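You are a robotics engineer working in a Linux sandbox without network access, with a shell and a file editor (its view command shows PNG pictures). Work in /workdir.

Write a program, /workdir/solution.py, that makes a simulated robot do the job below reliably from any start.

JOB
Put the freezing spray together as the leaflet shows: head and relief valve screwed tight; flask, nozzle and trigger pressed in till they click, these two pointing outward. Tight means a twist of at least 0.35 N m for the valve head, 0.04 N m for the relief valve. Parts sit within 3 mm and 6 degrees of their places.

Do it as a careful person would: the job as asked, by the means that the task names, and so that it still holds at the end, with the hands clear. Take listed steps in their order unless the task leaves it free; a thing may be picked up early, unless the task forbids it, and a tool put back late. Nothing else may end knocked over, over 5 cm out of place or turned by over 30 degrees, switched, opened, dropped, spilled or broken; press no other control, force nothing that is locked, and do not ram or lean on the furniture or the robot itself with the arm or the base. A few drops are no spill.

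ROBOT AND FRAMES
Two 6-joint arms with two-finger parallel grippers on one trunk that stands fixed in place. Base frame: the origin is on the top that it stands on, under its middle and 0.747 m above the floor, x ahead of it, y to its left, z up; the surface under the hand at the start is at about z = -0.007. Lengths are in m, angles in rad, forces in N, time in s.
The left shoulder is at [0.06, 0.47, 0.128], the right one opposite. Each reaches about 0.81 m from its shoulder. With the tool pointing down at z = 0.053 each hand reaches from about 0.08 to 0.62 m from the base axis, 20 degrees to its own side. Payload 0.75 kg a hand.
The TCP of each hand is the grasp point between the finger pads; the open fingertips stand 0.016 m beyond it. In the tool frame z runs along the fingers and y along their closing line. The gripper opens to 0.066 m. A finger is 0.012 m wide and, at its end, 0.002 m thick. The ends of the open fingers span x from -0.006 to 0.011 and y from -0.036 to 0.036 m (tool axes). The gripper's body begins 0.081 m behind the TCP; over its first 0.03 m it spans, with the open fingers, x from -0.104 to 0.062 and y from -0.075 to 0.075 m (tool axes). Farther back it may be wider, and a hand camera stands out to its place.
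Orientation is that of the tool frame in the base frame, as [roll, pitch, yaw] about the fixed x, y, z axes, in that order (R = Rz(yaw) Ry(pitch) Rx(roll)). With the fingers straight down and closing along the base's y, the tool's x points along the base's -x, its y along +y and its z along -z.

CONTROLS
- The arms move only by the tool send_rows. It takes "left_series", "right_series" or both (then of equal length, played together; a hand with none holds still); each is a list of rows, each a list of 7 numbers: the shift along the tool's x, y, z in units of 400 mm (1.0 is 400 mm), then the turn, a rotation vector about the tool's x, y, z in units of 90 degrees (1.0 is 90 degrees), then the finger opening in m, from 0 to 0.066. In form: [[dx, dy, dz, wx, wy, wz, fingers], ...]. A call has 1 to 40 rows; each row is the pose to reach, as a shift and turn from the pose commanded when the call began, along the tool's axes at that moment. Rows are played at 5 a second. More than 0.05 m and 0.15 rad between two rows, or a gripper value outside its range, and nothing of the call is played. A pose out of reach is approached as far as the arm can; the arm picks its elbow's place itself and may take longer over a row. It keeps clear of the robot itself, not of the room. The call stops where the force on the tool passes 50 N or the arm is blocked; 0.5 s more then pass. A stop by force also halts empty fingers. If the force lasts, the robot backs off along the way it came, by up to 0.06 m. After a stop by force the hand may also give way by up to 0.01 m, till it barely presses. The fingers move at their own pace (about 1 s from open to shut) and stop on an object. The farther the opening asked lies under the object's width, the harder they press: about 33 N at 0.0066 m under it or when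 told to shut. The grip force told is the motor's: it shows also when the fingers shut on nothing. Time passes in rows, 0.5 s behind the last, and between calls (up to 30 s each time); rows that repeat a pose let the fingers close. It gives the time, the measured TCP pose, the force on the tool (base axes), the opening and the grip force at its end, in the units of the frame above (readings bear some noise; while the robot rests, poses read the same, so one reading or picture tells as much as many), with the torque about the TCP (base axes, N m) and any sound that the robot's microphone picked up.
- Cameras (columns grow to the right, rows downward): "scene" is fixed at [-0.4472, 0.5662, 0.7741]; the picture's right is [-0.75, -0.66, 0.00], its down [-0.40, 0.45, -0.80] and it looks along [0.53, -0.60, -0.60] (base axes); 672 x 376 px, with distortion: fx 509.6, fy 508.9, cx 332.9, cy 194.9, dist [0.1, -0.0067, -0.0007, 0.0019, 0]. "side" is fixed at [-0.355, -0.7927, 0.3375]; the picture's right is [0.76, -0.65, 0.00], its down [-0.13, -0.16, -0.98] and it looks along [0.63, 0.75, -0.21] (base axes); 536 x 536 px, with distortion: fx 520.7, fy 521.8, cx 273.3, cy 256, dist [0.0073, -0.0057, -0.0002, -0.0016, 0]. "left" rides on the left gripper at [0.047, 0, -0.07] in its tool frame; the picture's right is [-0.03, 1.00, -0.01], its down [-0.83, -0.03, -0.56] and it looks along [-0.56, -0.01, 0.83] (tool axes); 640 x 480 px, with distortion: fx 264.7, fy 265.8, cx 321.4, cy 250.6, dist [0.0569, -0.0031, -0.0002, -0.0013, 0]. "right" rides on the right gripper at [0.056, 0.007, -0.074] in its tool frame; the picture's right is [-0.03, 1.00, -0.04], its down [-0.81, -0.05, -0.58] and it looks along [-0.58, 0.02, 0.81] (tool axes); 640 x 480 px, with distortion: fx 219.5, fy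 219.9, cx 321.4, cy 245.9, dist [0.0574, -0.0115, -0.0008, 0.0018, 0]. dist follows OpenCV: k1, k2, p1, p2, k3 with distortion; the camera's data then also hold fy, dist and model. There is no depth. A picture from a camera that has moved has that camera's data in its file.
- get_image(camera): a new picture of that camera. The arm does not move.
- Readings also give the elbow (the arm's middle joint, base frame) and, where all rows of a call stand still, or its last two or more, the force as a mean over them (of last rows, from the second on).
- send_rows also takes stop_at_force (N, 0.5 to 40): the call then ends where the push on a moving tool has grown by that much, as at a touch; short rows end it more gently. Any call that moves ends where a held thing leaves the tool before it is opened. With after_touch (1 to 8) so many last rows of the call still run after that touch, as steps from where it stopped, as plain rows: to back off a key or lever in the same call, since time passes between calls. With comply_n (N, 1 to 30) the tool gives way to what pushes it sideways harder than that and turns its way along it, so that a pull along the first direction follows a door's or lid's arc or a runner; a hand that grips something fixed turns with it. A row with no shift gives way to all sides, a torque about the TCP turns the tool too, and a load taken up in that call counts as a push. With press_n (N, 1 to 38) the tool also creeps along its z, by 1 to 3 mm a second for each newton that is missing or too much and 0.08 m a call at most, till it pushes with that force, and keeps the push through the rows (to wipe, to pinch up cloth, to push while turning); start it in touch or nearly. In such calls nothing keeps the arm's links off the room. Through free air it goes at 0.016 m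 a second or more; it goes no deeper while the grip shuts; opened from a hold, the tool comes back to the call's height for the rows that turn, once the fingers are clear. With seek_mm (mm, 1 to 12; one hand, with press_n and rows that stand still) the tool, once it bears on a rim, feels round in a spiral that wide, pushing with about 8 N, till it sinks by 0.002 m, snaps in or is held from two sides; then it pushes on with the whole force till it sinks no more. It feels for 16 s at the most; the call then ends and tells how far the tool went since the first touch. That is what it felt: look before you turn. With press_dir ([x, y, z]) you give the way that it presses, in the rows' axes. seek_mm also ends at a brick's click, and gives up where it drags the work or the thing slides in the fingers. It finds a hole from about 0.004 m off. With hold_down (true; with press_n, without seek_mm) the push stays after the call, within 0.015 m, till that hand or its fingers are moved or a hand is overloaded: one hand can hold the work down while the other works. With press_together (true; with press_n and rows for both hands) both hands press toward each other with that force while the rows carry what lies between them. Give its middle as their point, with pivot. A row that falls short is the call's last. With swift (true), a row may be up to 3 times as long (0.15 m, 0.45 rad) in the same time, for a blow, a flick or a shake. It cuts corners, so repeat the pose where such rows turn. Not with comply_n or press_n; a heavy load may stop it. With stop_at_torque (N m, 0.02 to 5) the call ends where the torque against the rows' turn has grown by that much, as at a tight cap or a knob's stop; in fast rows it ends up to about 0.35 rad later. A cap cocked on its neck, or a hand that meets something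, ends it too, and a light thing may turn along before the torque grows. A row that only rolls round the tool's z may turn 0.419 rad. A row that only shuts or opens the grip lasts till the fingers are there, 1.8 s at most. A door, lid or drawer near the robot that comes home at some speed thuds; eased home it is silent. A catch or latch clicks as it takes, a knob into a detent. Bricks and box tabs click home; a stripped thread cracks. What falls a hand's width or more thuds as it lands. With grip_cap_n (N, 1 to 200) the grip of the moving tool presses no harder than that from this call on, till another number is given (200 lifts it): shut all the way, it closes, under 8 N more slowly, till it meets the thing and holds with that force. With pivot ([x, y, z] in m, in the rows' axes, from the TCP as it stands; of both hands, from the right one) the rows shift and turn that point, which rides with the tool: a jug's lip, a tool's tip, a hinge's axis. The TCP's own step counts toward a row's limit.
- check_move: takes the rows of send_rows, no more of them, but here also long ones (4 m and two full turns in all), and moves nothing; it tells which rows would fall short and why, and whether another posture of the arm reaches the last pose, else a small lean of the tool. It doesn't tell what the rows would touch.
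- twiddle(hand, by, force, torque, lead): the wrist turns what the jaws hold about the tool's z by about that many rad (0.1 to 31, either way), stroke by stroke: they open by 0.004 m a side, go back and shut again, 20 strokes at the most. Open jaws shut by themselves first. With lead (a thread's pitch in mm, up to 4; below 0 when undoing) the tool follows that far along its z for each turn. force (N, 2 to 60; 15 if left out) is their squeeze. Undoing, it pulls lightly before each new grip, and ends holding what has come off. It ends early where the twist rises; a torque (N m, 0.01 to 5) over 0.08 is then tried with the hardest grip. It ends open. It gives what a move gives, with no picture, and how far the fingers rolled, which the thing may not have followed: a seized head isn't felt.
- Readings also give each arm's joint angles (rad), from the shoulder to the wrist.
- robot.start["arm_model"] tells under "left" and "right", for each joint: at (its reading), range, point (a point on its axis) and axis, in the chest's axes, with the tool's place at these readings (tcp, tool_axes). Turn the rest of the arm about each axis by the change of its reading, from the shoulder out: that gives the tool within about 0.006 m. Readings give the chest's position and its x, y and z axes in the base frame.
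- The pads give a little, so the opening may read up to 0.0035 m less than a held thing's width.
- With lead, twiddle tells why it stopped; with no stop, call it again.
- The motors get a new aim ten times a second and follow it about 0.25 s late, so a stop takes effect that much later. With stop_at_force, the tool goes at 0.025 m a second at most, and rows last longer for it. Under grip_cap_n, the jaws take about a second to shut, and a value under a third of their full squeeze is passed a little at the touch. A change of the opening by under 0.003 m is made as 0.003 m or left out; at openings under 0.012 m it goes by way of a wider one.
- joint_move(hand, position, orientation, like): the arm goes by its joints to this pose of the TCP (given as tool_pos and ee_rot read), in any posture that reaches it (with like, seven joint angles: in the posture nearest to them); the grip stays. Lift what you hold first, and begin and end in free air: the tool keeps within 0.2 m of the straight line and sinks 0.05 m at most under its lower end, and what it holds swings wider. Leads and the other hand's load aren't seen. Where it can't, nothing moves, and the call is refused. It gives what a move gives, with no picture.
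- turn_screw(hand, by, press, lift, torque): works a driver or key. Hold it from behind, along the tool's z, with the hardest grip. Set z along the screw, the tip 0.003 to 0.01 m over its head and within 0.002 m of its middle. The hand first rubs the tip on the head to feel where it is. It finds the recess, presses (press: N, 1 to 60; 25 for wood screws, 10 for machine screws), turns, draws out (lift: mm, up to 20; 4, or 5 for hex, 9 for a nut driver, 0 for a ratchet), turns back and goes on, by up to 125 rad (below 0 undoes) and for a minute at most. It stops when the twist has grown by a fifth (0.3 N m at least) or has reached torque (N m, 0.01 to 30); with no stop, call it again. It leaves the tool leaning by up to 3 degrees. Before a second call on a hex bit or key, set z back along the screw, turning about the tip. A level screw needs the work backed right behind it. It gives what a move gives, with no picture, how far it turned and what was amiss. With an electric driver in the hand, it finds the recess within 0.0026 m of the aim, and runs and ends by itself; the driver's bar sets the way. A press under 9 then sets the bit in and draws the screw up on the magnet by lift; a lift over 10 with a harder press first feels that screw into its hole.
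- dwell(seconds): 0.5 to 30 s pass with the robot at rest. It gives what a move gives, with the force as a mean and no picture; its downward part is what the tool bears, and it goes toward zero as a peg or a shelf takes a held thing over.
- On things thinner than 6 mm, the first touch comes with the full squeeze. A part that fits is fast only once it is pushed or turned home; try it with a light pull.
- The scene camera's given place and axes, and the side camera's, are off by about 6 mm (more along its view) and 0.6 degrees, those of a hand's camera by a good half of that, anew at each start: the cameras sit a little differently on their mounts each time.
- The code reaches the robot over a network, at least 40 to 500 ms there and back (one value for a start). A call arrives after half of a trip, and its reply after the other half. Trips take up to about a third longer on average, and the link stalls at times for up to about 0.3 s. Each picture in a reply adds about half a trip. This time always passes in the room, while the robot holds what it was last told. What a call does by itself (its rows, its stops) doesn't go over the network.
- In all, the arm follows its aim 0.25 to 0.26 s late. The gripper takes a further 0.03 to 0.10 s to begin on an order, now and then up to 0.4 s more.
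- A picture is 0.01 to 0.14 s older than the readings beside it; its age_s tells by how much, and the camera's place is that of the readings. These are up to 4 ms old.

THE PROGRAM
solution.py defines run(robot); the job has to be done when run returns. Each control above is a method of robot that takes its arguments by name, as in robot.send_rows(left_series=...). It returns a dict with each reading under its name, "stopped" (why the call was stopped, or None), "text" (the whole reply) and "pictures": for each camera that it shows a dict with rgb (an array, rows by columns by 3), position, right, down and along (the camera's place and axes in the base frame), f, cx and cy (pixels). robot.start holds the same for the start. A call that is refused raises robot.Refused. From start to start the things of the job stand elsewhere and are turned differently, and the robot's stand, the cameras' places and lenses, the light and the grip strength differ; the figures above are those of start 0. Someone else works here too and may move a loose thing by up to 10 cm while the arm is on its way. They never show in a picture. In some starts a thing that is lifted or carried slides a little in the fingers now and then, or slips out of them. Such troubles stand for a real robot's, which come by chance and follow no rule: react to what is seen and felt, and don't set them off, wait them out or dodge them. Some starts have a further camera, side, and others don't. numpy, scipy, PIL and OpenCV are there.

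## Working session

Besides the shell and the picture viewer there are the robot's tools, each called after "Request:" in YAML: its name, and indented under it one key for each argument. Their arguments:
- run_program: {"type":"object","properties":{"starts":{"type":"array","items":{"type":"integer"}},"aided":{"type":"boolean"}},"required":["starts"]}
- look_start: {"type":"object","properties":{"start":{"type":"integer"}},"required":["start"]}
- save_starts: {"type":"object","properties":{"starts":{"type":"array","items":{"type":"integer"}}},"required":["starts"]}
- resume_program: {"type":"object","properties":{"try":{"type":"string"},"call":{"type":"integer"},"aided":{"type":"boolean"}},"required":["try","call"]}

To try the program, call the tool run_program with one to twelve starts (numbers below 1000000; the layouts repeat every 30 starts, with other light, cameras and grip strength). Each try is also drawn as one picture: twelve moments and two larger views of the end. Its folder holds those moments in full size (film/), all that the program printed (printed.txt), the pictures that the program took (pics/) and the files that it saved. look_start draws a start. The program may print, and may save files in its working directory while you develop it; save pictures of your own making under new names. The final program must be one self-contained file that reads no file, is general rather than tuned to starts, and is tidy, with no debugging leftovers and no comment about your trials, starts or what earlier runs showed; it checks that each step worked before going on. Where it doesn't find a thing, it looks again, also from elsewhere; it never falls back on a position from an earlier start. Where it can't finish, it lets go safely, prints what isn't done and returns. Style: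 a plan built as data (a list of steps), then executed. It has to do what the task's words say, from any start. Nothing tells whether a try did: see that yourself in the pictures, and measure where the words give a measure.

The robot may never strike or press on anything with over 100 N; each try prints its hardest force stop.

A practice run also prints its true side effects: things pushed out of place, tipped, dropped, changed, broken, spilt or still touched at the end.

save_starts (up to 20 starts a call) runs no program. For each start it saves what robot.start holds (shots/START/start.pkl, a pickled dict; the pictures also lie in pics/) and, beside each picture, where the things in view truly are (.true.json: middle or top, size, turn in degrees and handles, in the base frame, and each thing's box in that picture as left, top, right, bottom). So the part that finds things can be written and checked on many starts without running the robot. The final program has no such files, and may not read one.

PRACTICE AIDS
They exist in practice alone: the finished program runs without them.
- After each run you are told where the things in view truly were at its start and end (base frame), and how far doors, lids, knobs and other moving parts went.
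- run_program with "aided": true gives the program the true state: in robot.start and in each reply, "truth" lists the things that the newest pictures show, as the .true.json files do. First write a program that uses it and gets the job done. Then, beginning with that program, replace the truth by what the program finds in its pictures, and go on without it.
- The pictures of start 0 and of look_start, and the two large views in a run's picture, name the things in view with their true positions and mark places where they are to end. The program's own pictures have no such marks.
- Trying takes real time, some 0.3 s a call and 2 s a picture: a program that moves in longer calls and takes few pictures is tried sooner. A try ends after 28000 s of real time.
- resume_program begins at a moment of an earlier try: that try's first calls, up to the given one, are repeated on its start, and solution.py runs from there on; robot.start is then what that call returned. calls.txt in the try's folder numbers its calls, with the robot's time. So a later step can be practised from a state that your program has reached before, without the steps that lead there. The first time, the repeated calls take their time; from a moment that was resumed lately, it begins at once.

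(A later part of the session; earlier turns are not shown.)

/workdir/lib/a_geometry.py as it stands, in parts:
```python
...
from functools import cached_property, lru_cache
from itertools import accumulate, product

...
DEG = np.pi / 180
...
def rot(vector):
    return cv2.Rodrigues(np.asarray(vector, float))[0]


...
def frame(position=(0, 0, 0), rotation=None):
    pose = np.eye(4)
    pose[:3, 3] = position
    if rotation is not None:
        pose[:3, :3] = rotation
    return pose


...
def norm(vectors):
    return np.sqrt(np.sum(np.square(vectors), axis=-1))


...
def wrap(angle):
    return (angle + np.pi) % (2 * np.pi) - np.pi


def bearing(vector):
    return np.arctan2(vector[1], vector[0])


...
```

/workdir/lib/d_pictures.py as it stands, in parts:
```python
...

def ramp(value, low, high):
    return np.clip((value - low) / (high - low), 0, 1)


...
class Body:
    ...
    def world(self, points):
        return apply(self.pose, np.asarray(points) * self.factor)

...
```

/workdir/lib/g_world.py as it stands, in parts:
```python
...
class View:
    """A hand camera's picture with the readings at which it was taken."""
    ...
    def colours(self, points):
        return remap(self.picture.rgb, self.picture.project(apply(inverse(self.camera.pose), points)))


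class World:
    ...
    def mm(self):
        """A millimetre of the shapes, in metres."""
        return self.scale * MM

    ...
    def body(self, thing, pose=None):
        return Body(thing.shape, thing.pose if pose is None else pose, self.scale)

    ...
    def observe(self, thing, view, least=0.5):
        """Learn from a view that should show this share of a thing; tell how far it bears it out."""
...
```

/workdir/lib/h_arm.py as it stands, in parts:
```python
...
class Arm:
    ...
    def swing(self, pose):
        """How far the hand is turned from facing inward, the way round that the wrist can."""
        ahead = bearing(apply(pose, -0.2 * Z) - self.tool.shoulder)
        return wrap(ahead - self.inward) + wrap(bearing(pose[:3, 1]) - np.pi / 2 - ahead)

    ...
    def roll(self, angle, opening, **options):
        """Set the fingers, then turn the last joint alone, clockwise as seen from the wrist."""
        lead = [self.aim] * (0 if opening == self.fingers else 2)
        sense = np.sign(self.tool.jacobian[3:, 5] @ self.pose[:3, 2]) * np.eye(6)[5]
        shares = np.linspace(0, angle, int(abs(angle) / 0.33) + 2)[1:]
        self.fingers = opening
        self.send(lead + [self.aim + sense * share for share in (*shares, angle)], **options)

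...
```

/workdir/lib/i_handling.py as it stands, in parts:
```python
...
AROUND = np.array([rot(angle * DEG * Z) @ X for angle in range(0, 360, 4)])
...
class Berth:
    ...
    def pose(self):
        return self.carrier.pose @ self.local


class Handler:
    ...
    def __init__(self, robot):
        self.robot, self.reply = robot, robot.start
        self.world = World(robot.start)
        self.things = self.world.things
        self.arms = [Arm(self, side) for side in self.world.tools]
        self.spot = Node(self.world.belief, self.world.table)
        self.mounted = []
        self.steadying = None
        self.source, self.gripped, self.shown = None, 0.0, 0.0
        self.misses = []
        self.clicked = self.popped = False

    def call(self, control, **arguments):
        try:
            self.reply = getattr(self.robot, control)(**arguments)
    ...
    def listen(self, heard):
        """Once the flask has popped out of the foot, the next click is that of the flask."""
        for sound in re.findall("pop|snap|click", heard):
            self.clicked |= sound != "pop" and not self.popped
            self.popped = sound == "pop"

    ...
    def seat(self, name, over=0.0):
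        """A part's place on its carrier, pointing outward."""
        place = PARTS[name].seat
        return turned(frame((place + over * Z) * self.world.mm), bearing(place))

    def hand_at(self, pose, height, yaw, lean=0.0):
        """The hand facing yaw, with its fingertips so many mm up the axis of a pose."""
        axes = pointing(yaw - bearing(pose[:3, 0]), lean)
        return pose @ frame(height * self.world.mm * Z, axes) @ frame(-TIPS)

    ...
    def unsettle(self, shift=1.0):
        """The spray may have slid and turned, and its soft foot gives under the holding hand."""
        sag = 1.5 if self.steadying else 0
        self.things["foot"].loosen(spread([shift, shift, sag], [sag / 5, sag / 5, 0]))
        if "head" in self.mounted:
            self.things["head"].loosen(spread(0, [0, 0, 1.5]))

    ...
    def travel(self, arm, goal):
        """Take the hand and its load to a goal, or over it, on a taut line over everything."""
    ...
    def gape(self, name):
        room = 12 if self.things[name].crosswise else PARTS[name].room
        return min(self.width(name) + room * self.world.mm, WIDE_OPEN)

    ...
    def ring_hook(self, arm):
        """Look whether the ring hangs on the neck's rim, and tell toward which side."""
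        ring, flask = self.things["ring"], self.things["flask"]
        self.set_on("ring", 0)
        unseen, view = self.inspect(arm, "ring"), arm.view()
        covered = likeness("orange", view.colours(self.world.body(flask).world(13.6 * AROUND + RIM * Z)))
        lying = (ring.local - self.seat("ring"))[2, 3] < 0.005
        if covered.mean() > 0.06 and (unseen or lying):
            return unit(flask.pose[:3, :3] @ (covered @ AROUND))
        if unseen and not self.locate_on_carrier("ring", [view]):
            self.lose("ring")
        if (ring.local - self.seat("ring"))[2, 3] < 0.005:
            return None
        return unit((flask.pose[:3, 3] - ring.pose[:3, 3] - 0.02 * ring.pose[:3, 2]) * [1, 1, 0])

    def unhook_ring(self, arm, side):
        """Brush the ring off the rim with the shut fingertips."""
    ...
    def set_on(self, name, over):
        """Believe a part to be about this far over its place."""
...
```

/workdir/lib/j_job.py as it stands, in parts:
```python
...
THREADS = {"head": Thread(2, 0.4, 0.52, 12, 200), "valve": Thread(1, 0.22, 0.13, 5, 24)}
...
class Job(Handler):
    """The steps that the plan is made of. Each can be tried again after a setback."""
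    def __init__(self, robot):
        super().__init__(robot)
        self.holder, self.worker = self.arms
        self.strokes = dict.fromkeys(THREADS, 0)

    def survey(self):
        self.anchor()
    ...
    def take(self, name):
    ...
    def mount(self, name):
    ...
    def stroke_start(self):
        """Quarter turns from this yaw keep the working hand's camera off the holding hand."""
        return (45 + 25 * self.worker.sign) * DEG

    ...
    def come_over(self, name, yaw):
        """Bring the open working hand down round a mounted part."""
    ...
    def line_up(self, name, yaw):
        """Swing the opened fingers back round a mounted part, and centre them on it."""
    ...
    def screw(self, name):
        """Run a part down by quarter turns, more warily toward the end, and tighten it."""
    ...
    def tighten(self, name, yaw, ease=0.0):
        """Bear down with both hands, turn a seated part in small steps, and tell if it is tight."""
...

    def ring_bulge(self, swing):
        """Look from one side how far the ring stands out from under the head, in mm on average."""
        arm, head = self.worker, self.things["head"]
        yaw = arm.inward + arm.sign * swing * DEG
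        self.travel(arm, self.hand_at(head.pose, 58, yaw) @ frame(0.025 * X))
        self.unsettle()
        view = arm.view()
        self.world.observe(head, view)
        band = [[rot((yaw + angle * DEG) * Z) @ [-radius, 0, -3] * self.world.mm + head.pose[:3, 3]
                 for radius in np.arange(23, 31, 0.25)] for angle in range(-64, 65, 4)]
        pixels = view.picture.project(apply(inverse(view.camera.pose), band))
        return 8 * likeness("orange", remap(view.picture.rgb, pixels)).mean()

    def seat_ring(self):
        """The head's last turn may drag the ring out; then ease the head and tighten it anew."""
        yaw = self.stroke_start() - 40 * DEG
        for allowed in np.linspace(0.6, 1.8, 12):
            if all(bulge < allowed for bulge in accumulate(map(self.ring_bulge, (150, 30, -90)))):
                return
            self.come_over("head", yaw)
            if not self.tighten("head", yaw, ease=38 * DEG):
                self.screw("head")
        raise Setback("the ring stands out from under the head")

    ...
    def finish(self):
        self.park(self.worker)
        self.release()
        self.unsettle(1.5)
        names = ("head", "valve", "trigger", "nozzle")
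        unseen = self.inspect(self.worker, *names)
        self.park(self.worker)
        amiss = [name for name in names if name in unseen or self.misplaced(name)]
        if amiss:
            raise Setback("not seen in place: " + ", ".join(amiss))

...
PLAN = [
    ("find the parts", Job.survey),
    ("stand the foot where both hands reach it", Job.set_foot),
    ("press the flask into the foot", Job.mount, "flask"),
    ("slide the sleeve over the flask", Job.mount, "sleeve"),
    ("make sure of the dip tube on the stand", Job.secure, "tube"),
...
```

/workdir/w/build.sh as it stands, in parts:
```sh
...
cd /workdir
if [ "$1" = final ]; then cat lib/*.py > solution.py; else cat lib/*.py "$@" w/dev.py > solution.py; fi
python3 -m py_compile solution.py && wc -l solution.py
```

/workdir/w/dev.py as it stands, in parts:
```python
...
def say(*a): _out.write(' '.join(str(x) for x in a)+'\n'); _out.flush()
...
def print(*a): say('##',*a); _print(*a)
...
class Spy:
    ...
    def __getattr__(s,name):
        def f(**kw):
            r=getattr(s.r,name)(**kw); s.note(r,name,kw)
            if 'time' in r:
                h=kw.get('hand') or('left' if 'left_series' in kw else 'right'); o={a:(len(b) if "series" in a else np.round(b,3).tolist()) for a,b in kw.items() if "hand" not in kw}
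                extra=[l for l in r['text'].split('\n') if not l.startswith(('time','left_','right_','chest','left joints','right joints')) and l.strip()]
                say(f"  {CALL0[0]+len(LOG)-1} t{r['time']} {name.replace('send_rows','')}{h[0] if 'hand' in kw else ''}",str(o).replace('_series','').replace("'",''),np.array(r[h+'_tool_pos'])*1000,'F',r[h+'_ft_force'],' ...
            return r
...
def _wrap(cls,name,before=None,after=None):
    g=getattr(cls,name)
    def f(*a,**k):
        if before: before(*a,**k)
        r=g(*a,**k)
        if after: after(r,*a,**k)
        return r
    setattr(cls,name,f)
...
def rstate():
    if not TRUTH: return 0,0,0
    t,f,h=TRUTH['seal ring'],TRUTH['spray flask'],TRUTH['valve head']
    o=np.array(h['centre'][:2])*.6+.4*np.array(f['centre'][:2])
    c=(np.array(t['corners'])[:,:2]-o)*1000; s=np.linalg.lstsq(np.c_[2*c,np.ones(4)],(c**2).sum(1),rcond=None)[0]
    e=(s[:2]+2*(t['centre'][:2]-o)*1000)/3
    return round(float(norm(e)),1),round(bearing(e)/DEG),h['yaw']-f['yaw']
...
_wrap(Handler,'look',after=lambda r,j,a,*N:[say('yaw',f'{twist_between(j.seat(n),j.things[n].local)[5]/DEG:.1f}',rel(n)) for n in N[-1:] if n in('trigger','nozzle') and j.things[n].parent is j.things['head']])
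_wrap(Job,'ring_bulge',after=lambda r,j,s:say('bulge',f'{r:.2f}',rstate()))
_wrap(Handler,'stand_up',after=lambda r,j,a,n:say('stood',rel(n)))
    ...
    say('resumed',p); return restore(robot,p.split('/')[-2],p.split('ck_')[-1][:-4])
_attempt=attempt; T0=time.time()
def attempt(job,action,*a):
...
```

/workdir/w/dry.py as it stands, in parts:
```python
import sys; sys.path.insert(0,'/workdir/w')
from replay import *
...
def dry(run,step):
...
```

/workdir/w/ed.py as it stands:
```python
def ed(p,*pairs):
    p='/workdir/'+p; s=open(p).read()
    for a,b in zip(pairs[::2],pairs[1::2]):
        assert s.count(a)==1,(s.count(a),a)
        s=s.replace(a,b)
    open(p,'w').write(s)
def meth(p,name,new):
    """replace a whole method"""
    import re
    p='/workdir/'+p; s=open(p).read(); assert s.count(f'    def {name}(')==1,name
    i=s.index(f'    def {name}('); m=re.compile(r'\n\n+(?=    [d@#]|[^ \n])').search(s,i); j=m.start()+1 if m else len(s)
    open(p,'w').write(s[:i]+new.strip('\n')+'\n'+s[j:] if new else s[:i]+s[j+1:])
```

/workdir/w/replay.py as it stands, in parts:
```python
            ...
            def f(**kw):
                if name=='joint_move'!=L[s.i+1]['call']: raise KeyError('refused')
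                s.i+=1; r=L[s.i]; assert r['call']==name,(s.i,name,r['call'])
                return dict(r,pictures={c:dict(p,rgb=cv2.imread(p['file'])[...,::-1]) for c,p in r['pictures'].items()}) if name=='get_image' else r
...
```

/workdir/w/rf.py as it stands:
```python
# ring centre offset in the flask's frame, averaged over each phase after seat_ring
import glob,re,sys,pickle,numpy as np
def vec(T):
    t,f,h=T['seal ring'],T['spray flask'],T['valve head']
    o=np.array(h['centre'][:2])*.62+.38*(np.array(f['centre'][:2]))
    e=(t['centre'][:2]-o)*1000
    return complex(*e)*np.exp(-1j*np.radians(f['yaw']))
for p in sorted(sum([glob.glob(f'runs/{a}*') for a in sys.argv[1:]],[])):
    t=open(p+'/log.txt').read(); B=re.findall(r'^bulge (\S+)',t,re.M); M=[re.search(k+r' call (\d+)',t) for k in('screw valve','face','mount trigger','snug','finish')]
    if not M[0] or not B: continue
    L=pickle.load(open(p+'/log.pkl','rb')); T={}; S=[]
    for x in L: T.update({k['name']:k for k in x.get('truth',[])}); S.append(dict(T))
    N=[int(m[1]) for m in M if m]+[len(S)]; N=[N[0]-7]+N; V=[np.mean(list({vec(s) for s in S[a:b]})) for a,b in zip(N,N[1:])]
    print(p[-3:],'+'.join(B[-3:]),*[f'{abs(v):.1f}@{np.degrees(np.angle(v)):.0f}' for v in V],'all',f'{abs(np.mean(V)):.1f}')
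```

```bash
cd /workdir && export OMP_NUM_THREADS=1 OPENBLAS_NUM_THREADS=1; cat > /tmp/e5.py <<'EOF'
import sys; sys.path.insert(0,'/workdir/w')
from ed import *
meth('lib/j_job.py','ring_bulge','''
    def ring_bulge(self, swing):
        """Look at a quarter of the ring, and tell what it adds to the ring's offset, in mm."""
        arm, head = self.worker, self.things["head"]
        yaw = arm.inward + arm.sign * swing * DEG
        self.travel(arm, self.hand_at(head.pose, 58, yaw) @ frame(0.025 * X))
        self.unsettle()
        view = arm.view()
        self.world.observe(head, view)
        ways = np.array([rot((yaw + angle * DEG) * Z) @ -X for angle in range(-44, 45, 2)])
        band = ways[:, None] * np.arange(22, 31, 0.25)[:, None] - 3 * Z
        tints = cv2.blur(view.colours(head.pose[:3, 3] + band * self.world.mm) @ ORANGE, (1, 3))
        widths = 0.25 * ramp(tints / self.ring_tint, 0.1, 1).sum(1)
        # Where the ring shows at all, it is already 2.5 mm out.
        return (2.5 * ramp(widths, 0.1, 0.5) + widths) @ ways / 90
''')
meth('lib/j_job.py','seat_ring','''
    def ring_offset(self):
        """How far the ring is off centre at the least, by what shows of it under the head."""
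        for offset in accumulate(map(self.ring_bulge, (150, 60, -30, -120))):
            if norm(offset) > 1.8:
                break
        return norm(offset)

    def seat_ring(self):
        """The head's last turn may drag the ring out; then ease the head and tighten it anew."""
        for allowed, ease in zip(np.linspace(1.25, 1.8, 15), cycle(np.array([38, 55, 75]) * DEG)):
            self.ring_seated = self.ring_offset() < allowed
            if self.ring_seated:
                return
            yaw = self.stroke_start() - ease
            self.come_over("head", yaw)
            if not self.tighten("head", yaw, ease):
                self.screw("head")
''')
ed('lib/j_job.py','''        self.strokes = dict.fromkeys(THREADS, 0)
''','''        self.strokes = dict.fromkeys(THREADS, 0)
        self.ring_seated = False
''','''        if amiss:
''','''        amiss += [] if self.ring_seated else ["ring"]
        if amiss:
''')
ed('lib/a_geometry.py','accumulate, product','accumulate, cycle, product')
ed('lib/d_pictures.py','''def ramp(value''','''ORANGE = np.array([0.85, -1, 0.15])  # weighs a colour's channels so that grey and blue give little


def ramp(value''')
ed('lib/i_handling.py','''        self.clicked = self.popped = False

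''','''        self.clicked = self.popped = False
        self.ring_tint = 0.0

''','''        if (ring.local - self.seat("ring"))[2, 3] < 0.005:
            return None
''','''        if (ring.local - self.seat("ring"))[2, 3] < 0.005:
            top = view.colours(self.world.body(ring).world(20.4 * AROUND + 4.5 * Z))
            self.ring_tint = max(np.percentile(top @ ORANGE, 70), 15)
            return None
''')
ed('w/dev.py','''say('bulge',f'{r:.2f}',rstate()))''','''say('bulge',f'{norm(r):.2f}',rstate(),f'{bearing(r)/DEG:.0f}'))
_wrap(Job,'ring_offset',after=lambda r,j:say('offset',f'{r:.2f}',rstate(),f'tint {j.ring_tint:.0f}'))
_wrap(Job,'catch_flask',after=lambda r,j,y:print('caught flask',not j.popped))''',
'''            r=getattr(s.r,name)(**kw); s.note''','''            if time.time()-T0>CAP or os.path.exists('/workdir/STOP'): raise RuntimeError('time cap')
            r=getattr(s.r,name)(**kw); s.note''','''_attempt=attempt; T0''','''CAP=globals().get('CAP',4700); _attempt=attempt; T0''')
EOF
python /tmp/e5.py; cat > w/x6.py <<'EOF'

CAP=5400
def redraws(j):
    """dev only: ring offsets after easing by various angles"""
    rng=np.random.default_rng(int(abs(j.robot.start['left_tool_pos'][0])*1e7)); j.ring_offset(); j.come_over('head',j.stroke_start()-55*DEG)
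    for e in np.r_[rng.permutation([38,55,75]),rng.permutation([38,55,75])]:
        j.worker.roll(wrap(j.worker.inward+j.worker.swing(j.worker.pose)-j.stroke_start()+e*DEG),j.gape('head'))
        ok=j.tighten('head',j.stroke_start()-e*DEG,e*DEG); say('redraw',e,ok,rstate())
PLAN.insert([i for i,s in enumerate(PLAN) if s[1] is Job.seat_ring][0],('redraws',redraws))
EOF
w/build.sh w/x6.py; mkdir -p old/v093; cp lib/*.py old/v093/; ls w/*.py | tr '\n' ' '; cat w/dry.py | head -40
```

```text
2482 solution.py
w/base.py w/bundle.py w/cen.py w/dev.py w/dry.py w/ed.py w/err.py w/err2.py w/est.py w/fall.py w/fell.py w/ffit.py w/fing.py w/fz.py w/hold.py w/hy.py w/hz.py w/hz2.py w/id.py w/id2.py w/last.py w/lay.py w/ld.py w/mkck.py w/mont.py w/mv.py w/off.py w/ov.py w/plan30.py w/pt.py w/pv.py w/rb.py w/rc.py w/rel.py w/replay.py w/restart.py w/rf.py w/rim.py w/ring.py w/ring2.py w/ring3.py w/ring4.py w/ring5.py w/rm.py w/rr.py w/rref.py w/rs.py w/rt.py w/rv.py w/rv2.py w/shapes.py w/st.py w/t1.py w/t2.py w/t3.py w/t4.py w/t5.py w/t6.py w/t7.py w/tq.py w/tr.py w/tru.py w/x0.py w/x1.py w/x2.py w/x3.py w/x4.py w/x5.py w/x6.py w/x7.py w/yaws.py import sys; sys.path.insert(0,'/workdir/w')
from replay import *
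import traceback
def dry(run,step):
    G,j,r,L=replay(run,step); globals().update({k:v for k,v in G.items() if k[0]!='_' and k not in('print','run')})
    def call(control,**kw):
        for a in j.arms:
            if kw.get('hand')==a.side: q=np.delete(kw['like'],2)
            elif a.side+'_series' in kw:
                q=a.aim; P=a.tool.linkage.forward(q)[0]
                for row in kw[a.side+'_series']:
                    q=a.tool.linkage.solve(P@frame(np.array(row[:3])*.4,rot(np.array(row[3:6])*np.pi/2)),q); assert q is not None
            else: continue
            q=2*q-a.aim_for(q,q-a.aim); P=a.tool.linkage.forward(q)[0]; j.reply=dict(j.reply); j.n+=1
            j.reply.update({a.side+'_joint angles':np.insert(q,2,0),a.side+'_tool_pos':P[:3,3],a.side+'_ee_rot':Rotation.from_matrix(P[:3,:3]).as_euler('xyz'),a.side+'_opening':a.fingers or j.width(j.cur),'stopped':None,'text':''})
        j.world.read(j.reply); return j.reply
    j.n=0; j.call=call; j.look=lambda a,*N:dict.fromkeys(N,.4); j.check_hold=lambda a,n,*N:dict.fromkeys(N,.4); j.review=lambda *a:True
    return j
if __name__=='__main__':
  import numpy; rng=numpy.random.default_rng(0)
  for name,step in(('tube',6),('trigger',12),('nozzle',13),('valve',10)):
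    for k in range(3):
        j=dry('078_start138',step); t=j.things[name]; j.cur=name; a=j.worker
        t.put(j.world.table,frame([rng.uniform(.22,.3),rng.uniform(-.25,0),.008],rot(Z*rng.uniform(0,7))@rot(X*(-1)**k*np.pi/2)),spread(1,1))
        g=j.grasp(a,name); P=j.perch(a,name,g).pose@g; q=a.tool.joints_for(P)
        print(name,f'swing {a.swing(t.pose@g)/DEG:.0f} ',None if q is None else q/DEG,end=' ')
        try: j.fetch(name); print('ok',j.n)
        except Exception as e: print('FAIL',j.n,[f'{f.name}:{f.lineno}' for f in traceback.extract_tb(e.__traceback__)][1:],e)
```

```bash
cd /workdir && export OMP_NUM_THREADS=1 OPENBLAS_NUM_THREADS=1; cat > w/dry2.py <<'EOF'
# walk through code paths with a kinematic stand-in, to catch slips of the pen
import sys; sys.path.insert(0,'/workdir/w')
import dry as D, traceback, pickle, numpy as np
def job(step,run='092_start213'):
    j=D.dry(run,step); st=j.robot.start
    for a in j.arms: a.view=(lambda a:lambda:D.View(j.world.cameras[a.side],j.reply,st['pictures'][a.side]))(a)
    j.world.observe=lambda *a:.4; j.ring_tint=28
    return j
def t(label,j,cur,f):
    j.cur=cur
    try: r=f(); print(label,'ok',j.n,r)
    except Exception as e: print(label,type(e).__name__,j.n,[f'{f.name}:{f.lineno}' for f in traceback.extract_tb(e.__traceback__) if f.name!='f'][1:],e)
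if __name__=='__main__':
    j=job(7); t('ring',j,'ring',j.lay_ring); t('unhook',j,'ring',lambda:j.unhook_ring(j.worker,D.X))
    j=job(12); j.renew_hold=lambda:0; t('seat',j,'head',j.seat_ring); j.come_over('head',0); j.popped=True; t('pop',j,'head',lambda:j.line_up('head',0))
    j=job(2); j.set_on('flask',2); t('flask',j,'flask',lambda:j.mount('flask'))
    j=job(15); t('pick',j,'trigger',lambda:j.take('trigger')); t('trig',j,'trigger',lambda:j.mount('trigger'))
    j=job(18); t('finish',j,'head',j.finish)
    j.listen('pop'); print(j.popped,j.clicked); j.listen('snap'); print(j.popped,j.clicked); j.listen('snap'); print(j.popped,j.clicked)
EOF
python w/dry2.py; grep -ho "heard: .*" runs/0[789]*/log.txt | cut -c1-60 | sort | uniq -c
```

```text
ring ok 29 None
unhook ok 69 None
seat Setback 228 ['seat_ring:328', 'screw:279'] the head does not come tight
caught flask False
pop ok 249 None
flask Setback 29 ['<lambda>:16', 'mount:117'] the flask has not gone home
pick ok 19 <Arm object at 0x7fba626242d0>
trig Setback 103 ['<lambda>:17', 'mount:117'] the trigger has not gone home
finish Setback 18 ['finish:381'] not seen in place: ring
True True
False True
False True
      3 heard: pop
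     67 heard: snap
     11 heard: thud
      1 heard: thud, thud, thud, thud
```

Request:
run_program:
  starts: [240,241,245,248,260,247,251,256,239,212]
  aided: true

```text
start 240: the program ran to its end; ended at 1099 s after 768 calls; force stops 0; side effects: none; picture: runs/093_start240/film.png
truly, at the start (base frame, m): spray foot middle [0.134, -0.01, 0.006], turned -97.0 degrees; insulating sleeve middle [0.205, 0.312, 0.031], turned -121.0 degrees; seal ring middle [0.104, -0.141, 0.011]; dip tube middle [0.171, -0.178, 0.057], turned -103.0 degrees; spray flask middle [0.213, 0.189, 0.056], turned -133.0 degrees; valve head middle [0.148, 0.131, 0.018], turned -88.0 degrees; relief valve middle [0.07, -0.227, 0.017], turned -145.0 degrees; spray nozzle middle [0.074, -0.296, 0.041], turned -100.0 degrees; spray trigger middle [0.15, -0.296, 0.037], turned 80.0 degrees; leaflet middle [0.443, 0.027, 0.123], turned -84.0 degrees; spray parts stand middle [0.123, -0.22, 0.045], turned -100.0 degrees; drying beads tub middle [0.449, -0.694, 0.038], turned -134.0 degrees
truly, at the end (base frame, m): spray foot middle [0.133, -0.011, 0.006], turned 105.0 degrees; insulating sleeve middle [0.133, -0.011, 0.056], turned -21.0 degrees; seal ring middle [0.135, -0.013, 0.108]; dip tube middle [0.132, -0.011, 0.088], turned 92.0 degrees; spray flask middle [0.133, -0.011, 0.065], turned 96.0 degrees; valve head middle [0.133, -0.011, 0.134], turned -169.0 degrees; relief valve middle [0.133, -0.011, 0.162], turned -99.0 degrees; spray nozzle middle [0.088, -0.02, 0.167], turned -169.0 degrees; spray trigger middle [0.165, -0.006, 0.134], turned -171.0 degrees; spray parts stand middle [0.122, -0.223, 0.045], turned -100.0 degrees
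Setback (press the flask into the foot): stopped in row 6 (left hand): the held thing left the tool; the commanded pose is now the measured one
The spray is put together.
769 calls, 3593 s, cpu 156 s

start 241: the program ran to its end; ended at 1183 s after 820 calls; force stops 0; side effects: none; picture: runs/093_start241/film.png
truly, at the start (base frame, m): spray foot middle [0.159, 0.143, 0.011], turned -103.0 degrees; insulating sleeve middle [0.232, 0.305, 0.034], turned -83.0 degrees; seal ring middle [0.138, -0.112, 0.015]; dip tube middle [0.205, -0.143, 0.061], turned 33.0 degrees; spray flask middle [0.318, 0.161, 0.06], turned -113.0 degrees; valve head middle [0.161, 0.309, 0.022], turned -108.0 degrees; relief valve middle [0.134, -0.172, 0.021], turned 35.0 degrees; spray nozzle middle [0.115, -0.262, 0.045], turned -98.0 degrees; spray trigger middle [0.189, -0.259, 0.041], turned 82.0 degrees; leaflet middle [0.47, 0.034, 0.128], turned -98.0 degrees; spray parts stand middle [0.16, -0.186, 0.048], turned -98.0 degrees
truly, at the end (base frame, m): spray foot middle [0.121, 0.01, 0.011], turned 84.0 degrees; insulating sleeve middle [0.121, 0.011, 0.06], turned -16.0 degrees; seal ring middle [0.124, 0.009, 0.11]; dip tube middle [0.121, 0.009, 0.091], turned -107.0 degrees; spray flask middle [0.121, 0.01, 0.068], turned 114.0 degrees; valve head middle [0.121, 0.01, 0.135], turned -172.0 degrees; relief valve middle [0.121, 0.01, 0.163], turned -49.0 degrees; spray nozzle middle [0.077, 0.006, 0.167], turned -177.0 degrees; spray trigger middle [0.153, 0.013, 0.135], turned -175.0 degrees; spray parts stand middle [0.159, -0.188, 0.048], turned -98.0 degrees; drying beads tub middle [0.427, -0.572, 0.035], turned -159.0 degrees
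The spray is put together.
821 calls, 3264 s, cpu 147 s

start 245: the program ran to its end; ended at 1463 s after 896 calls; force stops 0; side effects: none; picture: runs/093_start245/film.png
truly, at the start (base frame, m): spray foot middle [0.128, 0.101, 0.006], turned -51.0 degrees; insulating sleeve middle [0.207, 0.369, 0.029], turned -46.0 degrees; seal ring middle [0.136, -0.069, 0.01]; dip tube middle [0.207, -0.092, 0.055], turned -55.0 degrees; spray flask middle [0.149, 0.267, 0.054], turned -93.0 degrees; valve head middle [0.079, 0.235, 0.017], turned -81.0 degrees; relief valve middle [0.128, -0.16, 0.016], turned 56.0 degrees; spray nozzle middle [0.144, -0.224, 0.04], turned -86.0 degrees; spray trigger middle [0.214, -0.207, 0.035], turned 94.0 degrees; leaflet middle [0.352, 0.115, 0.117], turned -78.0 degrees; spray parts stand middle [0.172, -0.142, 0.043], turned -86.0 degrees
truly, at the end (base frame, m): spray foot middle [0.119, 0.029, 0.006], turned 174.0 degrees; insulating sleeve middle [0.119, 0.03, 0.054], turned -109.0 degrees; seal ring middle [0.122, 0.028, 0.103]; dip tube middle [0.118, 0.029, 0.085], turned -149.0 degrees; spray flask middle [0.119, 0.029, 0.062], turned 172.0 degrees; valve head middle [0.119, 0.029, 0.129], turned -158.0 degrees; relief valve middle [0.119, 0.029, 0.156], turned 8.0 degrees; spray nozzle middle [0.077, 0.015, 0.159], turned -164.0 degrees; spray trigger middle [0.148, 0.04, 0.129], turned -162.0 degrees; spray parts stand middle [0.172, -0.146, 0.043], turned -86.0 degrees; leaflet middle [0.352, 0.115, 0.117], turned -78.0 degrees
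The spray is put together.
897 calls, 4815 s, cpu 165 s

start 248: the program ran to its end; ended at 1527 s after 993 calls; force stops 0; side effects: none; picture: runs/093_start248/film.png
truly, at the start (base frame, m): spray foot middle [0.134, 0.039, 0.009], turned -80.0 degrees; insulating sleeve middle [0.239, 0.329, 0.032], turned -133.0 degrees; seal ring middle [0.083, -0.186, 0.013]; dip tube middle [0.147, -0.207, 0.057], turned -64.0 degrees; spray flask middle [0.26, 0.19, 0.056], turned -143.0 degrees; valve head middle [0.122, 0.314, 0.02], turned -95.0 degrees; relief valve middle [0.062, -0.263, 0.019], turned 10.0 degrees; spray nozzle middle [0.077, -0.332, 0.042], turned -90.0 degrees; spray trigger middle [0.147, -0.32, 0.038], turned 90.0 degrees; leaflet middle [0.369, 0.05, 0.123], turned -99.0 degrees; drying beads tub middle [0.417, -0.586, 0.041], turned -56.0 degrees; spray parts stand middle [0.11, -0.254, 0.045], turned -90.0 degrees
truly, at the end (base frame, m): spray foot middle [0.125, -0.007, 0.009], turned -72.0 degrees; insulating sleeve middle [0.124, -0.006, 0.056], turned 177.0 degrees; seal ring middle [0.123, -0.007, 0.104]; dip tube middle [0.124, -0.007, 0.086], turned -117.0 degrees; spray flask middle [0.125, -0.007, 0.064], turned 178.0 degrees; valve head middle [0.125, -0.007, 0.129], turned -161.0 degrees; relief valve middle [0.125, -0.007, 0.155], turned -122.0 degrees; spray nozzle middle [0.084, -0.022, 0.159], turned -160.0 degrees; spray trigger middle [0.153, 0.003, 0.129], turned -160.0 degrees; spray parts stand middle [0.109, -0.256, 0.045], turned -90.0 degrees; drying beads tub middle [0.417, -0.586, 0.041], turned -56.0 degrees; leaflet middle [0.369, 0.05, 0.123], turned -99.0 degrees
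The spray is put together.
994 calls, 5297 s, cpu 164 s

start 260: the program ran to its end; ended at 1296 s after 832 calls; force stops 0; side effects: none; picture: runs/093_start260/film.png
truly, at the start (base frame, m): spray foot middle [0.151, 0.09, 0.009], turned -74.0 degrees; insulating sleeve middle [0.256, 0.244, 0.033], turned -58.0 degrees; seal ring middle [0.054, -0.108, 0.014]; dip tube middle [0.126, -0.127, 0.059], turned 130.0 degrees; spray flask middle [0.157, 0.282, 0.058], turned -93.0 degrees; valve head middle [0.032, 0.334, 0.02], turned -54.0 degrees; relief valve middle [0.047, -0.191, 0.019], turned -69.0 degrees; spray nozzle middle [0.058, -0.258, 0.043], turned -88.0 degrees; spray trigger middle [0.131, -0.254, 0.039], turned 90.0 degrees; leaflet middle [0.36, -0.041, 0.138], turned -89.0 degrees; drying beads tub middle [0.557, -0.581, 0.042], turned -92.0 degrees; spray parts stand middle [0.089, -0.177, 0.047], turned -88.0 degrees
truly, at the end (base frame, m): spray foot middle [0.12, 0.009, 0.009], turned 98.0 degrees; insulating sleeve middle [0.119, 0.01, 0.058], turned -117.0 degrees; seal ring middle [0.118, 0.01, 0.108]; dip tube middle [0.12, 0.01, 0.089], turned -124.0 degrees; spray flask middle [0.12, 0.009, 0.066], turned 38.0 degrees; valve head middle [0.12, 0.009, 0.133], turned -170.0 degrees; relief valve middle [0.12, 0.009, 0.16], turned 46.0 degrees; spray nozzle middle [0.076, 0.002, 0.164], turned -172.0 degrees; spray trigger middle [0.15, 0.014, 0.133], turned -171.0 degrees; spray parts stand middle [0.089, -0.176, 0.047], turned -88.0 degrees; leaflet middle [0.36, -0.041, 0.138], turned -89.0 degrees
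The spray is put together.
833 calls, 3934 s, cpu 149 s

start 247: the program ran to its end; ended at 2096 s after 1216 calls; force stops 0; side effects: w cryo grip is still touched; picture: runs/093_start247/film.png
truly, at the start (base frame, m): spray foot middle [0.154, -0.103, 0.009], turned 90.0 degrees; insulating sleeve middle [0.202, -0.357, 0.032], turned 133.0 degrees; seal ring middle [0.165, 0.04, 0.013]; dip tube middle [0.094, 0.063, 0.057], turned 171.0 degrees; spray flask middle [0.108, -0.245, 0.056], turned 113.0 degrees; valve head middle [0.216, -0.256, 0.019], turned 126.0 degrees; relief valve middle [0.146, 0.087, 0.019], turned -108.0 degrees; spray nozzle middle [0.159, 0.19, 0.042], turned 92.0 degrees; spray trigger middle [0.091, 0.189, 0.036], turned -86.0 degrees; spray parts stand middle [0.13, 0.111, 0.045], turned 92.0 degrees
truly, at the end (base frame, m): spray foot middle [0.251, -0.002, 0.006], turned 42.0 degrees; insulating sleeve middle [0.251, -0.003, 0.05], turned 65.0 degrees; seal ring middle [0.25, 0.001, 0.101]; dip tube middle [0.251, -0.002, 0.083], turned 107.0 degrees; spray flask middle [0.251, -0.002, 0.061], turned 108.0 degrees; valve head middle [0.251, -0.002, 0.126], turned -59.0 degrees; relief valve middle [0.251, -0.002, 0.152], turned -161.0 degrees; spray nozzle middle [0.162, 0.189, 0.042], turned 92.0 degrees; spray trigger middle [0.093, 0.174, 0.038], turned -89.0 degrees; spray parts stand middle [0.132, 0.11, 0.045], turned 92.0 degrees
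Setback (press the flask into the foot): stopped in row 6 (right hand): the held thing left the tool; the commanded pose is now the measured one
CRASH me.time()-T0>CAP or os.path.exists('/workdir/STOP'): raise RuntimeError('time cap')
                                                              ^^^^^^^^^^^^^^^^^^^^^^^^^^^^^^
RuntimeError: time cap

1217 calls, 5410 s, cpu 157 s

start 251: the program ran to its end; ended at 1739 s after 1255 calls; force stops 0; side effects: w cryo grip is still touched; picture: runs/093_start251/film.png
truly, at the start (base frame, m): spray foot middle [0.171, 0.113, 0.011], turned -119.0 degrees; insulating sleeve middle [0.156, 0.304, 0.034], turned -75.0 degrees; seal ring middle [0.033, -0.165, 0.016]; dip tube middle [0.106, -0.178, 0.06], turned 147.0 degrees; spray flask middle [0.227, 0.222, 0.059], turned -64.0 degrees; valve head middle [0.152, 0.211, 0.022], turned -60.0 degrees; relief valve middle [0.026, -0.231, 0.021], turned -139.0 degrees; spray nozzle middle [0.064, -0.321, 0.045], turned 55.0 degrees; spray trigger middle [0.126, -0.291, 0.041], turned 100.0 degrees; leaflet middle [0.403, 0.069, 0.13], turned -89.0 degrees; spray parts stand middle [0.077, -0.232, 0.048], turned -80.0 degrees; drying beads tub middle [0.429, -0.608, 0.042], turned -87.0 degrees
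truly, at the end (base frame, m): spray foot middle [0.12, 0.001, 0.011], turned 135.0 degrees; insulating sleeve middle [0.12, 0.001, 0.059], turned -27.0 degrees; seal ring middle [0.118, 0.001, 0.108]; dip tube middle [0.12, 0.0, 0.09], turned 6.0 degrees; spray flask middle [0.12, 0.001, 0.067], turned 150.0 degrees; valve head middle [0.12, 0.001, 0.134], turned 20.0 degrees; relief valve middle [0.12, 0.001, 0.16], turned -5.0 degrees; spray nozzle middle [0.161, 0.015, 0.165], turned 20.0 degrees; spray trigger middle [0.091, -0.009, 0.133], turned 18.0 degrees; spray parts stand middle [0.077, -0.233, 0.048], turned -80.0 degrees; leaflet middle [0.403, 0.069, 0.13], turned -89.0 degrees
Setback (screw the relief valve on tight): stopped in row 6 (right hand): the held thing left the tool; the commanded pose is now the measured one
Setback (press the nozzle on, pointing outward): the nozzle is not where it was
Setback (press the nozzle on, pointing outward): stopped in row 6 (right hand): the held thing left the tool; the commanded pose is now the measured one
Setback (press the nozzle on, pointing outward): the nozzle caught on its way in
CRASH me.time()-T0>CAP or os.path.exists('/workdir/STOP'): raise RuntimeError('time cap')
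                                                              ^^^^^^^^^^^^^^^^^^^^^^^^^^^^^^
RuntimeError: time cap

1256 calls, 5402 s, cpu 287 s

start 256: the program ran to its end; ended at 1329 s after 887 calls; force stops 0; side effects: none; picture: runs/093_start256/film.png
truly, at the start (base frame, m): spray foot middle [0.129, 0.107, 0.012], turned -91.0 degrees; insulating sleeve middle [0.2, 0.383, 0.036], turned -99.0 degrees; seal ring middle [0.202, -0.045, 0.017]; dip tube middle [0.261, -0.09, 0.061], turned 94.0 degrees; spray flask middle [0.142, 0.234, 0.06], turned -97.0 degrees; valve head middle [0.036, 0.316, 0.023], turned -33.0 degrees; relief valve middle [0.199, -0.095, 0.022], turned -95.0 degrees; spray nozzle middle [0.16, -0.194, 0.046], turned -105.0 degrees; spray trigger middle [0.241, -0.188, 0.041], turned 98.0 degrees; spray parts stand middle [0.212, -0.126, 0.049], turned -105.0 degrees; leaflet middle [0.477, 0.17, 0.14], turned -90.0 degrees
truly, at the end (base frame, m): spray foot middle [0.109, 0.003, 0.012], turned -169.0 degrees; insulating sleeve middle [0.11, 0.003, 0.06], turned 164.0 degrees; seal ring middle [0.111, 0.002, 0.109]; dip tube middle [0.109, 0.002, 0.091], turned -39.0 degrees; spray flask middle [0.109, 0.003, 0.068], turned 136.0 degrees; valve head middle [0.109, 0.003, 0.134], turned -170.0 degrees; relief valve middle [0.109, 0.003, 0.161], turned 46.0 degrees; spray nozzle middle [0.066, -0.005, 0.164], turned -169.0 degrees; spray trigger middle [0.14, 0.008, 0.134], turned -170.0 degrees; spray parts stand middle [0.213, -0.126, 0.049], turned -104.0 degrees; leaflet middle [0.477, 0.17, 0.14], turned -90.0 degrees; drying beads tub middle [0.519, -0.51, 0.036], turned -130.0 degrees
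The spray is put together.
888 calls, 3410 s, cpu 154 s

start 239: the program ran to its end; ended at 1662 s after 1148 calls; force stops 0; side effects: none; picture: runs/093_start239/film.png
truly, at the start (base frame, m): spray foot middle [0.046, 0.102, 0.006], turned -100.0 degrees; insulating sleeve middle [0.006, 0.313, 0.03], turned -120.0 degrees; seal ring middle [0.087, -0.122, 0.011]; dip tube middle [0.158, -0.147, 0.057], turned -85.0 degrees; spray flask middle [0.223, 0.218, 0.056], turned -88.0 degrees; valve head middle [0.256, 0.324, 0.017], turned -40.0 degrees; relief valve middle [0.066, -0.205, 0.016], turned -88.0 degrees; spray nozzle middle [0.093, -0.283, 0.041], turned -86.0 degrees; spray trigger middle [0.171, -0.272, 0.036], turned 85.0 degrees; leaflet middle [0.415, 0.048, 0.12], turned -91.0 degrees; spray parts stand middle [0.122, -0.199, 0.044], turned -86.0 degrees; drying beads tub middle [0.349, -0.614, 0.038], turned -74.0 degrees
truly, at the end (base frame, m): spray foot middle [0.137, -0.007, 0.006], turned 115.0 degrees; insulating sleeve middle [0.136, -0.007, 0.056], turned 163.0 degrees; seal ring middle [0.136, -0.007, 0.106]; dip tube middle [0.137, -0.007, 0.087], turned 97.0 degrees; spray flask middle [0.137, -0.007, 0.064], turned 101.0 degrees; valve head middle [0.137, -0.007, 0.132], turned -170.0 degrees; relief valve middle [0.137, -0.007, 0.16], turned 46.0 degrees; spray nozzle middle [0.093, -0.015, 0.165], turned -170.0 degrees; spray trigger middle [0.168, -0.002, 0.132], turned -171.0 degrees; spray parts stand middle [0.118, -0.203, 0.044], turned -87.0 degrees; drying beads tub middle [0.349, -0.614, 0.038], turned -74.0 degrees; leaflet middle [0.415, 0.048, 0.12], turned -91.0 degrees
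Setback (lay the seal ring round the neck): the right arm does not reach
Setback (lay the seal ring round the neck): a move was refused: row 1 steps farther than a row can; nothing moved
The spray is put together.
1148 calls, 5306 s, cpu 172 s

start 212: the program ran to its end; ended at 837 s after 651 calls; force stops 0; side effects: none; picture: runs/093_start212/film.png
truly, at the start (base frame, m): spray foot middle [0.172, 0.042, 0.012], turned -106.0 degrees; insulating sleeve middle [0.098, 0.181, 0.036], turned -145.0 degrees; seal ring middle [0.171, -0.132, 0.017]; dip tube middle [0.235, -0.164, 0.062], turned 33.0 degrees; spray flask middle [0.238, 0.136, 0.061], turned -132.0 degrees; valve head middle [0.175, 0.282, 0.023], turned -117.0 degrees; relief valve middle [0.157, -0.196, 0.022], turned -41.0 degrees; spray nozzle middle [0.144, -0.28, 0.046], turned -99.0 degrees; spray trigger middle [0.217, -0.279, 0.042], turned 81.0 degrees; leaflet middle [0.427, -0.134, 0.133], turned -110.0 degrees; spray parts stand middle [0.19, -0.206, 0.05], turned -99.0 degrees
truly, at the end (base frame, m): spray foot middle [0.135, -0.009, 0.012], turned -111.0 degrees; insulating sleeve middle [0.135, -0.009, 0.061], turned 151.0 degrees; seal ring middle [0.072, 0.012, 0.003]; dip tube middle [0.235, -0.165, 0.062], turned 33.0 degrees; spray flask middle [0.135, -0.009, 0.069], turned -137.0 degrees; valve head middle [0.175, 0.282, 0.023], turned -117.0 degrees; relief valve middle [0.157, -0.197, 0.022], turned -41.0 degrees; spray nozzle middle [0.144, -0.281, 0.046], turned -99.0 degrees; spray trigger middle [0.217, -0.28, 0.042], turned 81.0 degrees; spray parts stand middle [0.19, -0.207, 0.05], turned -99.0 degrees; leaflet middle [0.427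, -0.134, 0.133], turned -110.0 degrees; drying beads tub middle [0.342, -0.698, 0.046], turned -124.0 degrees
Setback (lay the seal ring round the neck): the ring hangs on the neck
Setback (lay the seal ring round the neck): the ring hangs on the neck
Setback (lay the seal ring round the neck): the ring hangs on the neck
Setback (lay the seal ring round the neck): the ring hangs on the neck
Setback (lay the seal ring round the neck): the ring is not where it was
Setback (lay the seal ring round the neck): the fingers missed the ring
Not done: lay the seal ring round the neck; hang the dip tube into the flask; set the valve head on the neck; hold the spray steady; screw the valve head tight; redraws; see that the head has not squeezed the seal ring out; screw the relief valve on tight; turn the pegs clear of the holding hand; press the trigger on, pointing outward; press the nozzle on, pointing outward; check that the valve head is still tight; clear the hands and check the spray
652 calls, 1257 s, cpu 103 s
```

```bash
cd /workdir; for d in runs/093*; do echo -n "${d: -3} k$(grep -o 'redraws call.*' $d/log.txt | head -1 | awk '{print $NF}') "; grep -E "^(offset|redraw) " $d/log.txt | sed -E 's/offset (\S+) \((\S+), (\S+),.*/[\1|\2]/; s/redraw (\S+) (\S)\S+ \((\S+),.*/\1\2:\3/' | paste -s -d' '; done; python w/rf.py 093; for d in runs/093*; do echo -n "${d: -3} "; grep "^== " $d/log.txt | awk '{printf "%s:%s ", $2, $(NF-2)}'; echo; done
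```

```text
212 k 
239 k0.984 [2.04|3.3] 38T:3.0 75T:2.7 55T:0.4 38T:2.2 75T:3.3 55T:4.1 [2.48|4.1] [1.91|2.6] [1.89|3.0] [1.59|1.7] [1.90|2.8] [1.95|1.9] [2.43|2.1] [2.18|2.1] [1.59|2.2] [0.40|1.3]
240 k0.991 [1.39|2.8] 38T:2.4 55T:2.3 75T:3.2 55T:3.7 75T:2.2 38T:3.4 [1.17|3.2]
241 k0.969 [1.45|2.1] 55T:2.6 38T:1.6 75T:5.2 55T:5.4 75T:3.6 38T:3.7 [2.61|3.7] [2.72|4.0] [1.34|2.1] [1.13|3.1]
245 k0.955 [1.51|3.1] 75T:3.9 55T:3.0 38T:4.4 75T:2.6 38T:4.1 55T:2.0 [1.27|2.2] [1.93|3.0] [2.39|4.6] [2.39|3.7] [1.33|2.3]
247 k0.934 [2.82|3.6] 55T:2.0 38T:2.7 75T:3.2 55T:1.9 38T:2.1 75T:2.6 [1.50|2.2] [1.70|2.2] [1.40|2.6] [1.94|4.0] [1.95|4.6] [1.98|4.4] [1.96|4.2] [2.54|4.3] [2.63|4.2] [2.64|4.3] [2.65|4.3] [2.75|4.3] [2.72|4.4] [2.73|4.4] [3.05|3.2]
248 k0.934 [2.06|3.1] 75T:3.7 55T:2.2 38T:2.3 38T:2.8 55T:3.8 75T:3.3 [1.34|2.4] [1.81|3.1] [1.41|2.3] [2.46|2.7] [1.86|2.6] [2.28|2.7] [2.04|2.6] [0.34|1.0]
251 k0.954 [3.03|4.1] 38T:3.3 55T:4.0 75T:3.8 55T:1.8 75T:2.0 38T:3.1 [2.37|3.2] [2.06|2.3] [0.98|2.2]
256 k0.941 [1.92|4.3] 38T:1.9 55T:2.2 75T:2.9 55T:2.4 75T:4.0 38T:3.6 [2.42|3.5] [1.88|2.7] [0.63|1.9]
260 k0.959 [1.37|2.6] 55T:1.8 75T:2.2 38T:2.8 75T:2.9 55T:2.0 38T:2.4 [1.87|2.4] [0.38|2.1]
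239 0.00+0.77+0.00 1.0@113 0.9@86 0.8@119 0.7@134 0.4@146 1.0@79 all 0.7
240 0.00+0.00+0.23 3.2@-148 2.5@-142 2.5@-137 2.5@-149 2.2@-160 2.5@-149 all 2.6
241 0.00+0.00+0.00 3.0@-130 2.5@-117 2.5@-121 2.5@-127 2.6@-122 2.6@-129 all 2.6
245 0.00+0.10+1.24 2.7@-151 2.6@-157 3.0@179 2.7@179 2.7@167 3.2@170 all 2.7
247 0.00+1.11+2.32 2.8@1 2.6@6 2.7@4 all 2.7
248 0.00+0.97+0.00 1.4@29 1.4@15 1.0@13 1.5@18 1.5@21 2.0@11 all 1.5
251 1.12+0.00+0.00 2.5@7 2.1@21 3.0@30 2.4@17 2.0@30 all 2.4
256 0.00+0.00+0.00 2.0@-152 2.0@-151 2.1@-158 2.1@-151 2.0@-146 1.6@-159 all 2.0
260 0.00+0.00+0.00 2.2@117 1.6@108 1.4@123 1.5@112 1.9@116 2.2@115 all 1.8
212 0:0 1:292 2:339 3:386 4:454 5:454 6:454 7:454 None:750 7:754 None:892 7:896 None:1014 7:1017 None:1213 7:1219 None:1229 7:1233 None:1250 None:1255 
239 0:0 1:277 2:333 3:391 4:454 5:454 6:454 7:488 None:527 7:531 None:553 7:555 8:643 9:704 10:767 11:784 12:1263 13:2021 14:3974 15:4511 16:4692 17:5016 18:5188 19:5269 
240 0:0 1:292 2:308 None:325 2:331 3:402 4:472 5:472 6:472 7:472 8:532 9:590 10:651 11:668 12:1228 13:2343 14:2417 15:2932 16:3054 17:3215 18:3461 19:3556 
241 0:0 1:268 2:326 3:382 4:443 5:443 6:443 7:443 8:523 9:579 10:625 11:646 12:995 13:1688 14:2309 15:2794 16:2894 17:3018 18:3156 19:3230 
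245 0:0 1:306 2:357 3:423 4:498 5:498 6:498 7:498 8:589 9:648 10:715 11:735 12:1385 13:2553 14:3473 15:4086 16:4119 17:4436 18:4645 19:4778 
247 0:1 1:283 2:337 None:358 2:364 3:446 4:522 5:522 6:522 7:563 8:776 9:853 10:915 11:936 12:1329 13:2221 14:4872 15:5385 
248 0:2 1:275 2:327 3:388 4:461 5:461 6:461 7:461 8:523 9:583 10:644 11:665 12:1262 13:2113 14:3904 15:4451 16:4585 17:4764 18:5029 19:5247 
251 0:0 1:272 2:329 3:385 4:450 5:450 6:450 7:450 8:532 9:593 10:648 11:670 12:1248 13:2350 14:3185 None:3300 14:3314 15:3749 16:3757 17:3939 None:4055 17:4071 None:4313 17:4327 None:4752 17:4759 18:5397 
256 0:0 1:281 2:338 3:399 4:477 5:477 6:477 7:550 8:613 9:669 10:737 11:756 12:1198 13:1918 14:2302 15:2825 16:2982 17:3120 18:3258 19:3334 
260 0:1 1:277 2:326 3:393 4:459 5:459 6:459 7:494 8:565 9:628 10:684 11:706 12:1257 13:2474 14:2760 15:3304 16:3475 17:3604 18:3769 19:3880 
```

```bash
cd /workdir && export OMP_NUM_THREADS=1 OPENBLAS_NUM_THREADS=1; python w/rim.py 093_start212 093_start239 | cut -c10-
```

```text
212 172 sup0.91 seen0.90 rim 0.32 23 [-0.4 7.5 12.1]t45 / ring[ 7.6 -5.2 26.6]y133t0 
212 218 sup0.97 seen0.87 rim 0.28 19 [-0. 8.6 11.5]t46 / ring[ 7.6 -6.6 26.6]y133t0 
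212 245 sup0.78 seen0.78 rim 0.24 17 [ 1.2 7.9 10.1]t47 / ring[ 6.8 -7.3 26.6]y133t0 
212 270 sup0.98 seen0.84 rim 0.25 18 [ 1.1 9.1 11.5]t47 / ring[ 7.5 -8. 26.6]y133t0 
212 299 sup0.96 seen0.85 rim 0.26 19 [ 1.3 8.9 11.8]t46 / ring[ 6.8 -8.7 27.6]y133t0 
212 314 sup0.78 seen0.78 rim 0.22 15 [ 1.3 9. 10.9]t50 / ring[ 6.8 -8.7 27.6]y133t0 
212 337 sup0.79 seen0.80 rim 0.21 15 [ 1.5 9.8 11.1]t52 / ring[ 6.7 -10.1 26.6]y133t0 
212 358 sup0.83 seen0.79 rim 0.21 15 [ 2. 10.6 10.4]t54 / ring[ 6.7 -11.6 26.6]y133t0 
212 387 sup0.53 seen0.93 rim 0.19 14 [-0.5 3.1 25. ]t55 / ring[ 6.7 -11.6 26.6]y133t0 
212 415 sup0.83 seen0.79 rim 0.21 15 [ 1.9 10.9 10.5]t55 / ring[ 6.7 -11.6 26.6]y133t0 
212 444 sup0.81 seen0.80 rim 0.21 15 [ 2. 10.9 10. ]t55 / ring[ 6.7 -11.6 25.6]y133t0 
212 464 sup0.78 seen0.80 rim 0.21 16 [ 2.2 11.1 10. ]t55 / ring[ 6.7 -11.6 25.6]y133t0 
212 495 sup0.78 seen0.80 rim 0.21 15 [ 2. 11.2 10.1]t56 / ring[ 7.4 -12.3 25.6]y133t0 
212 527 sup0.53 seen0.75 rim 0.21 15 [ 1.1 10. 9.2]t50 / ring[ 7.4 -12.3 25.6]y133t0 
212 552 sup0.37 seen0.42 rim 0.21 16 [ 0. 0. -0.]t0 / ring[ 7.4 -12.3 25.6]y133t0 {'ring'}
212 585 sup0.40 seen0.25 rim 0.30 21 [ 0. 0. -0.]t0 / ring[ 10.7 -15. 23.6]y138t0 {'ring'}
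212 626 sup0.40 seen0.25 rim 0.00 0 [ 0. 0. -0.]t0 / ring[ 32.8 -57.8 -104.4]y138t0 {'ring'}
239 230 sup0.99 seen0.64 rim 0.34 24 [-0.3 -2.5 11.3]t39 / ring[ 4.1 2.9 24.1]y88t0 
239 259 sup0.89 seen0.27 rim 0.00 0 [ 0.6 -0.3 0.4]t5 / ring[-2. 0.1 -0.9]y88t0 
```

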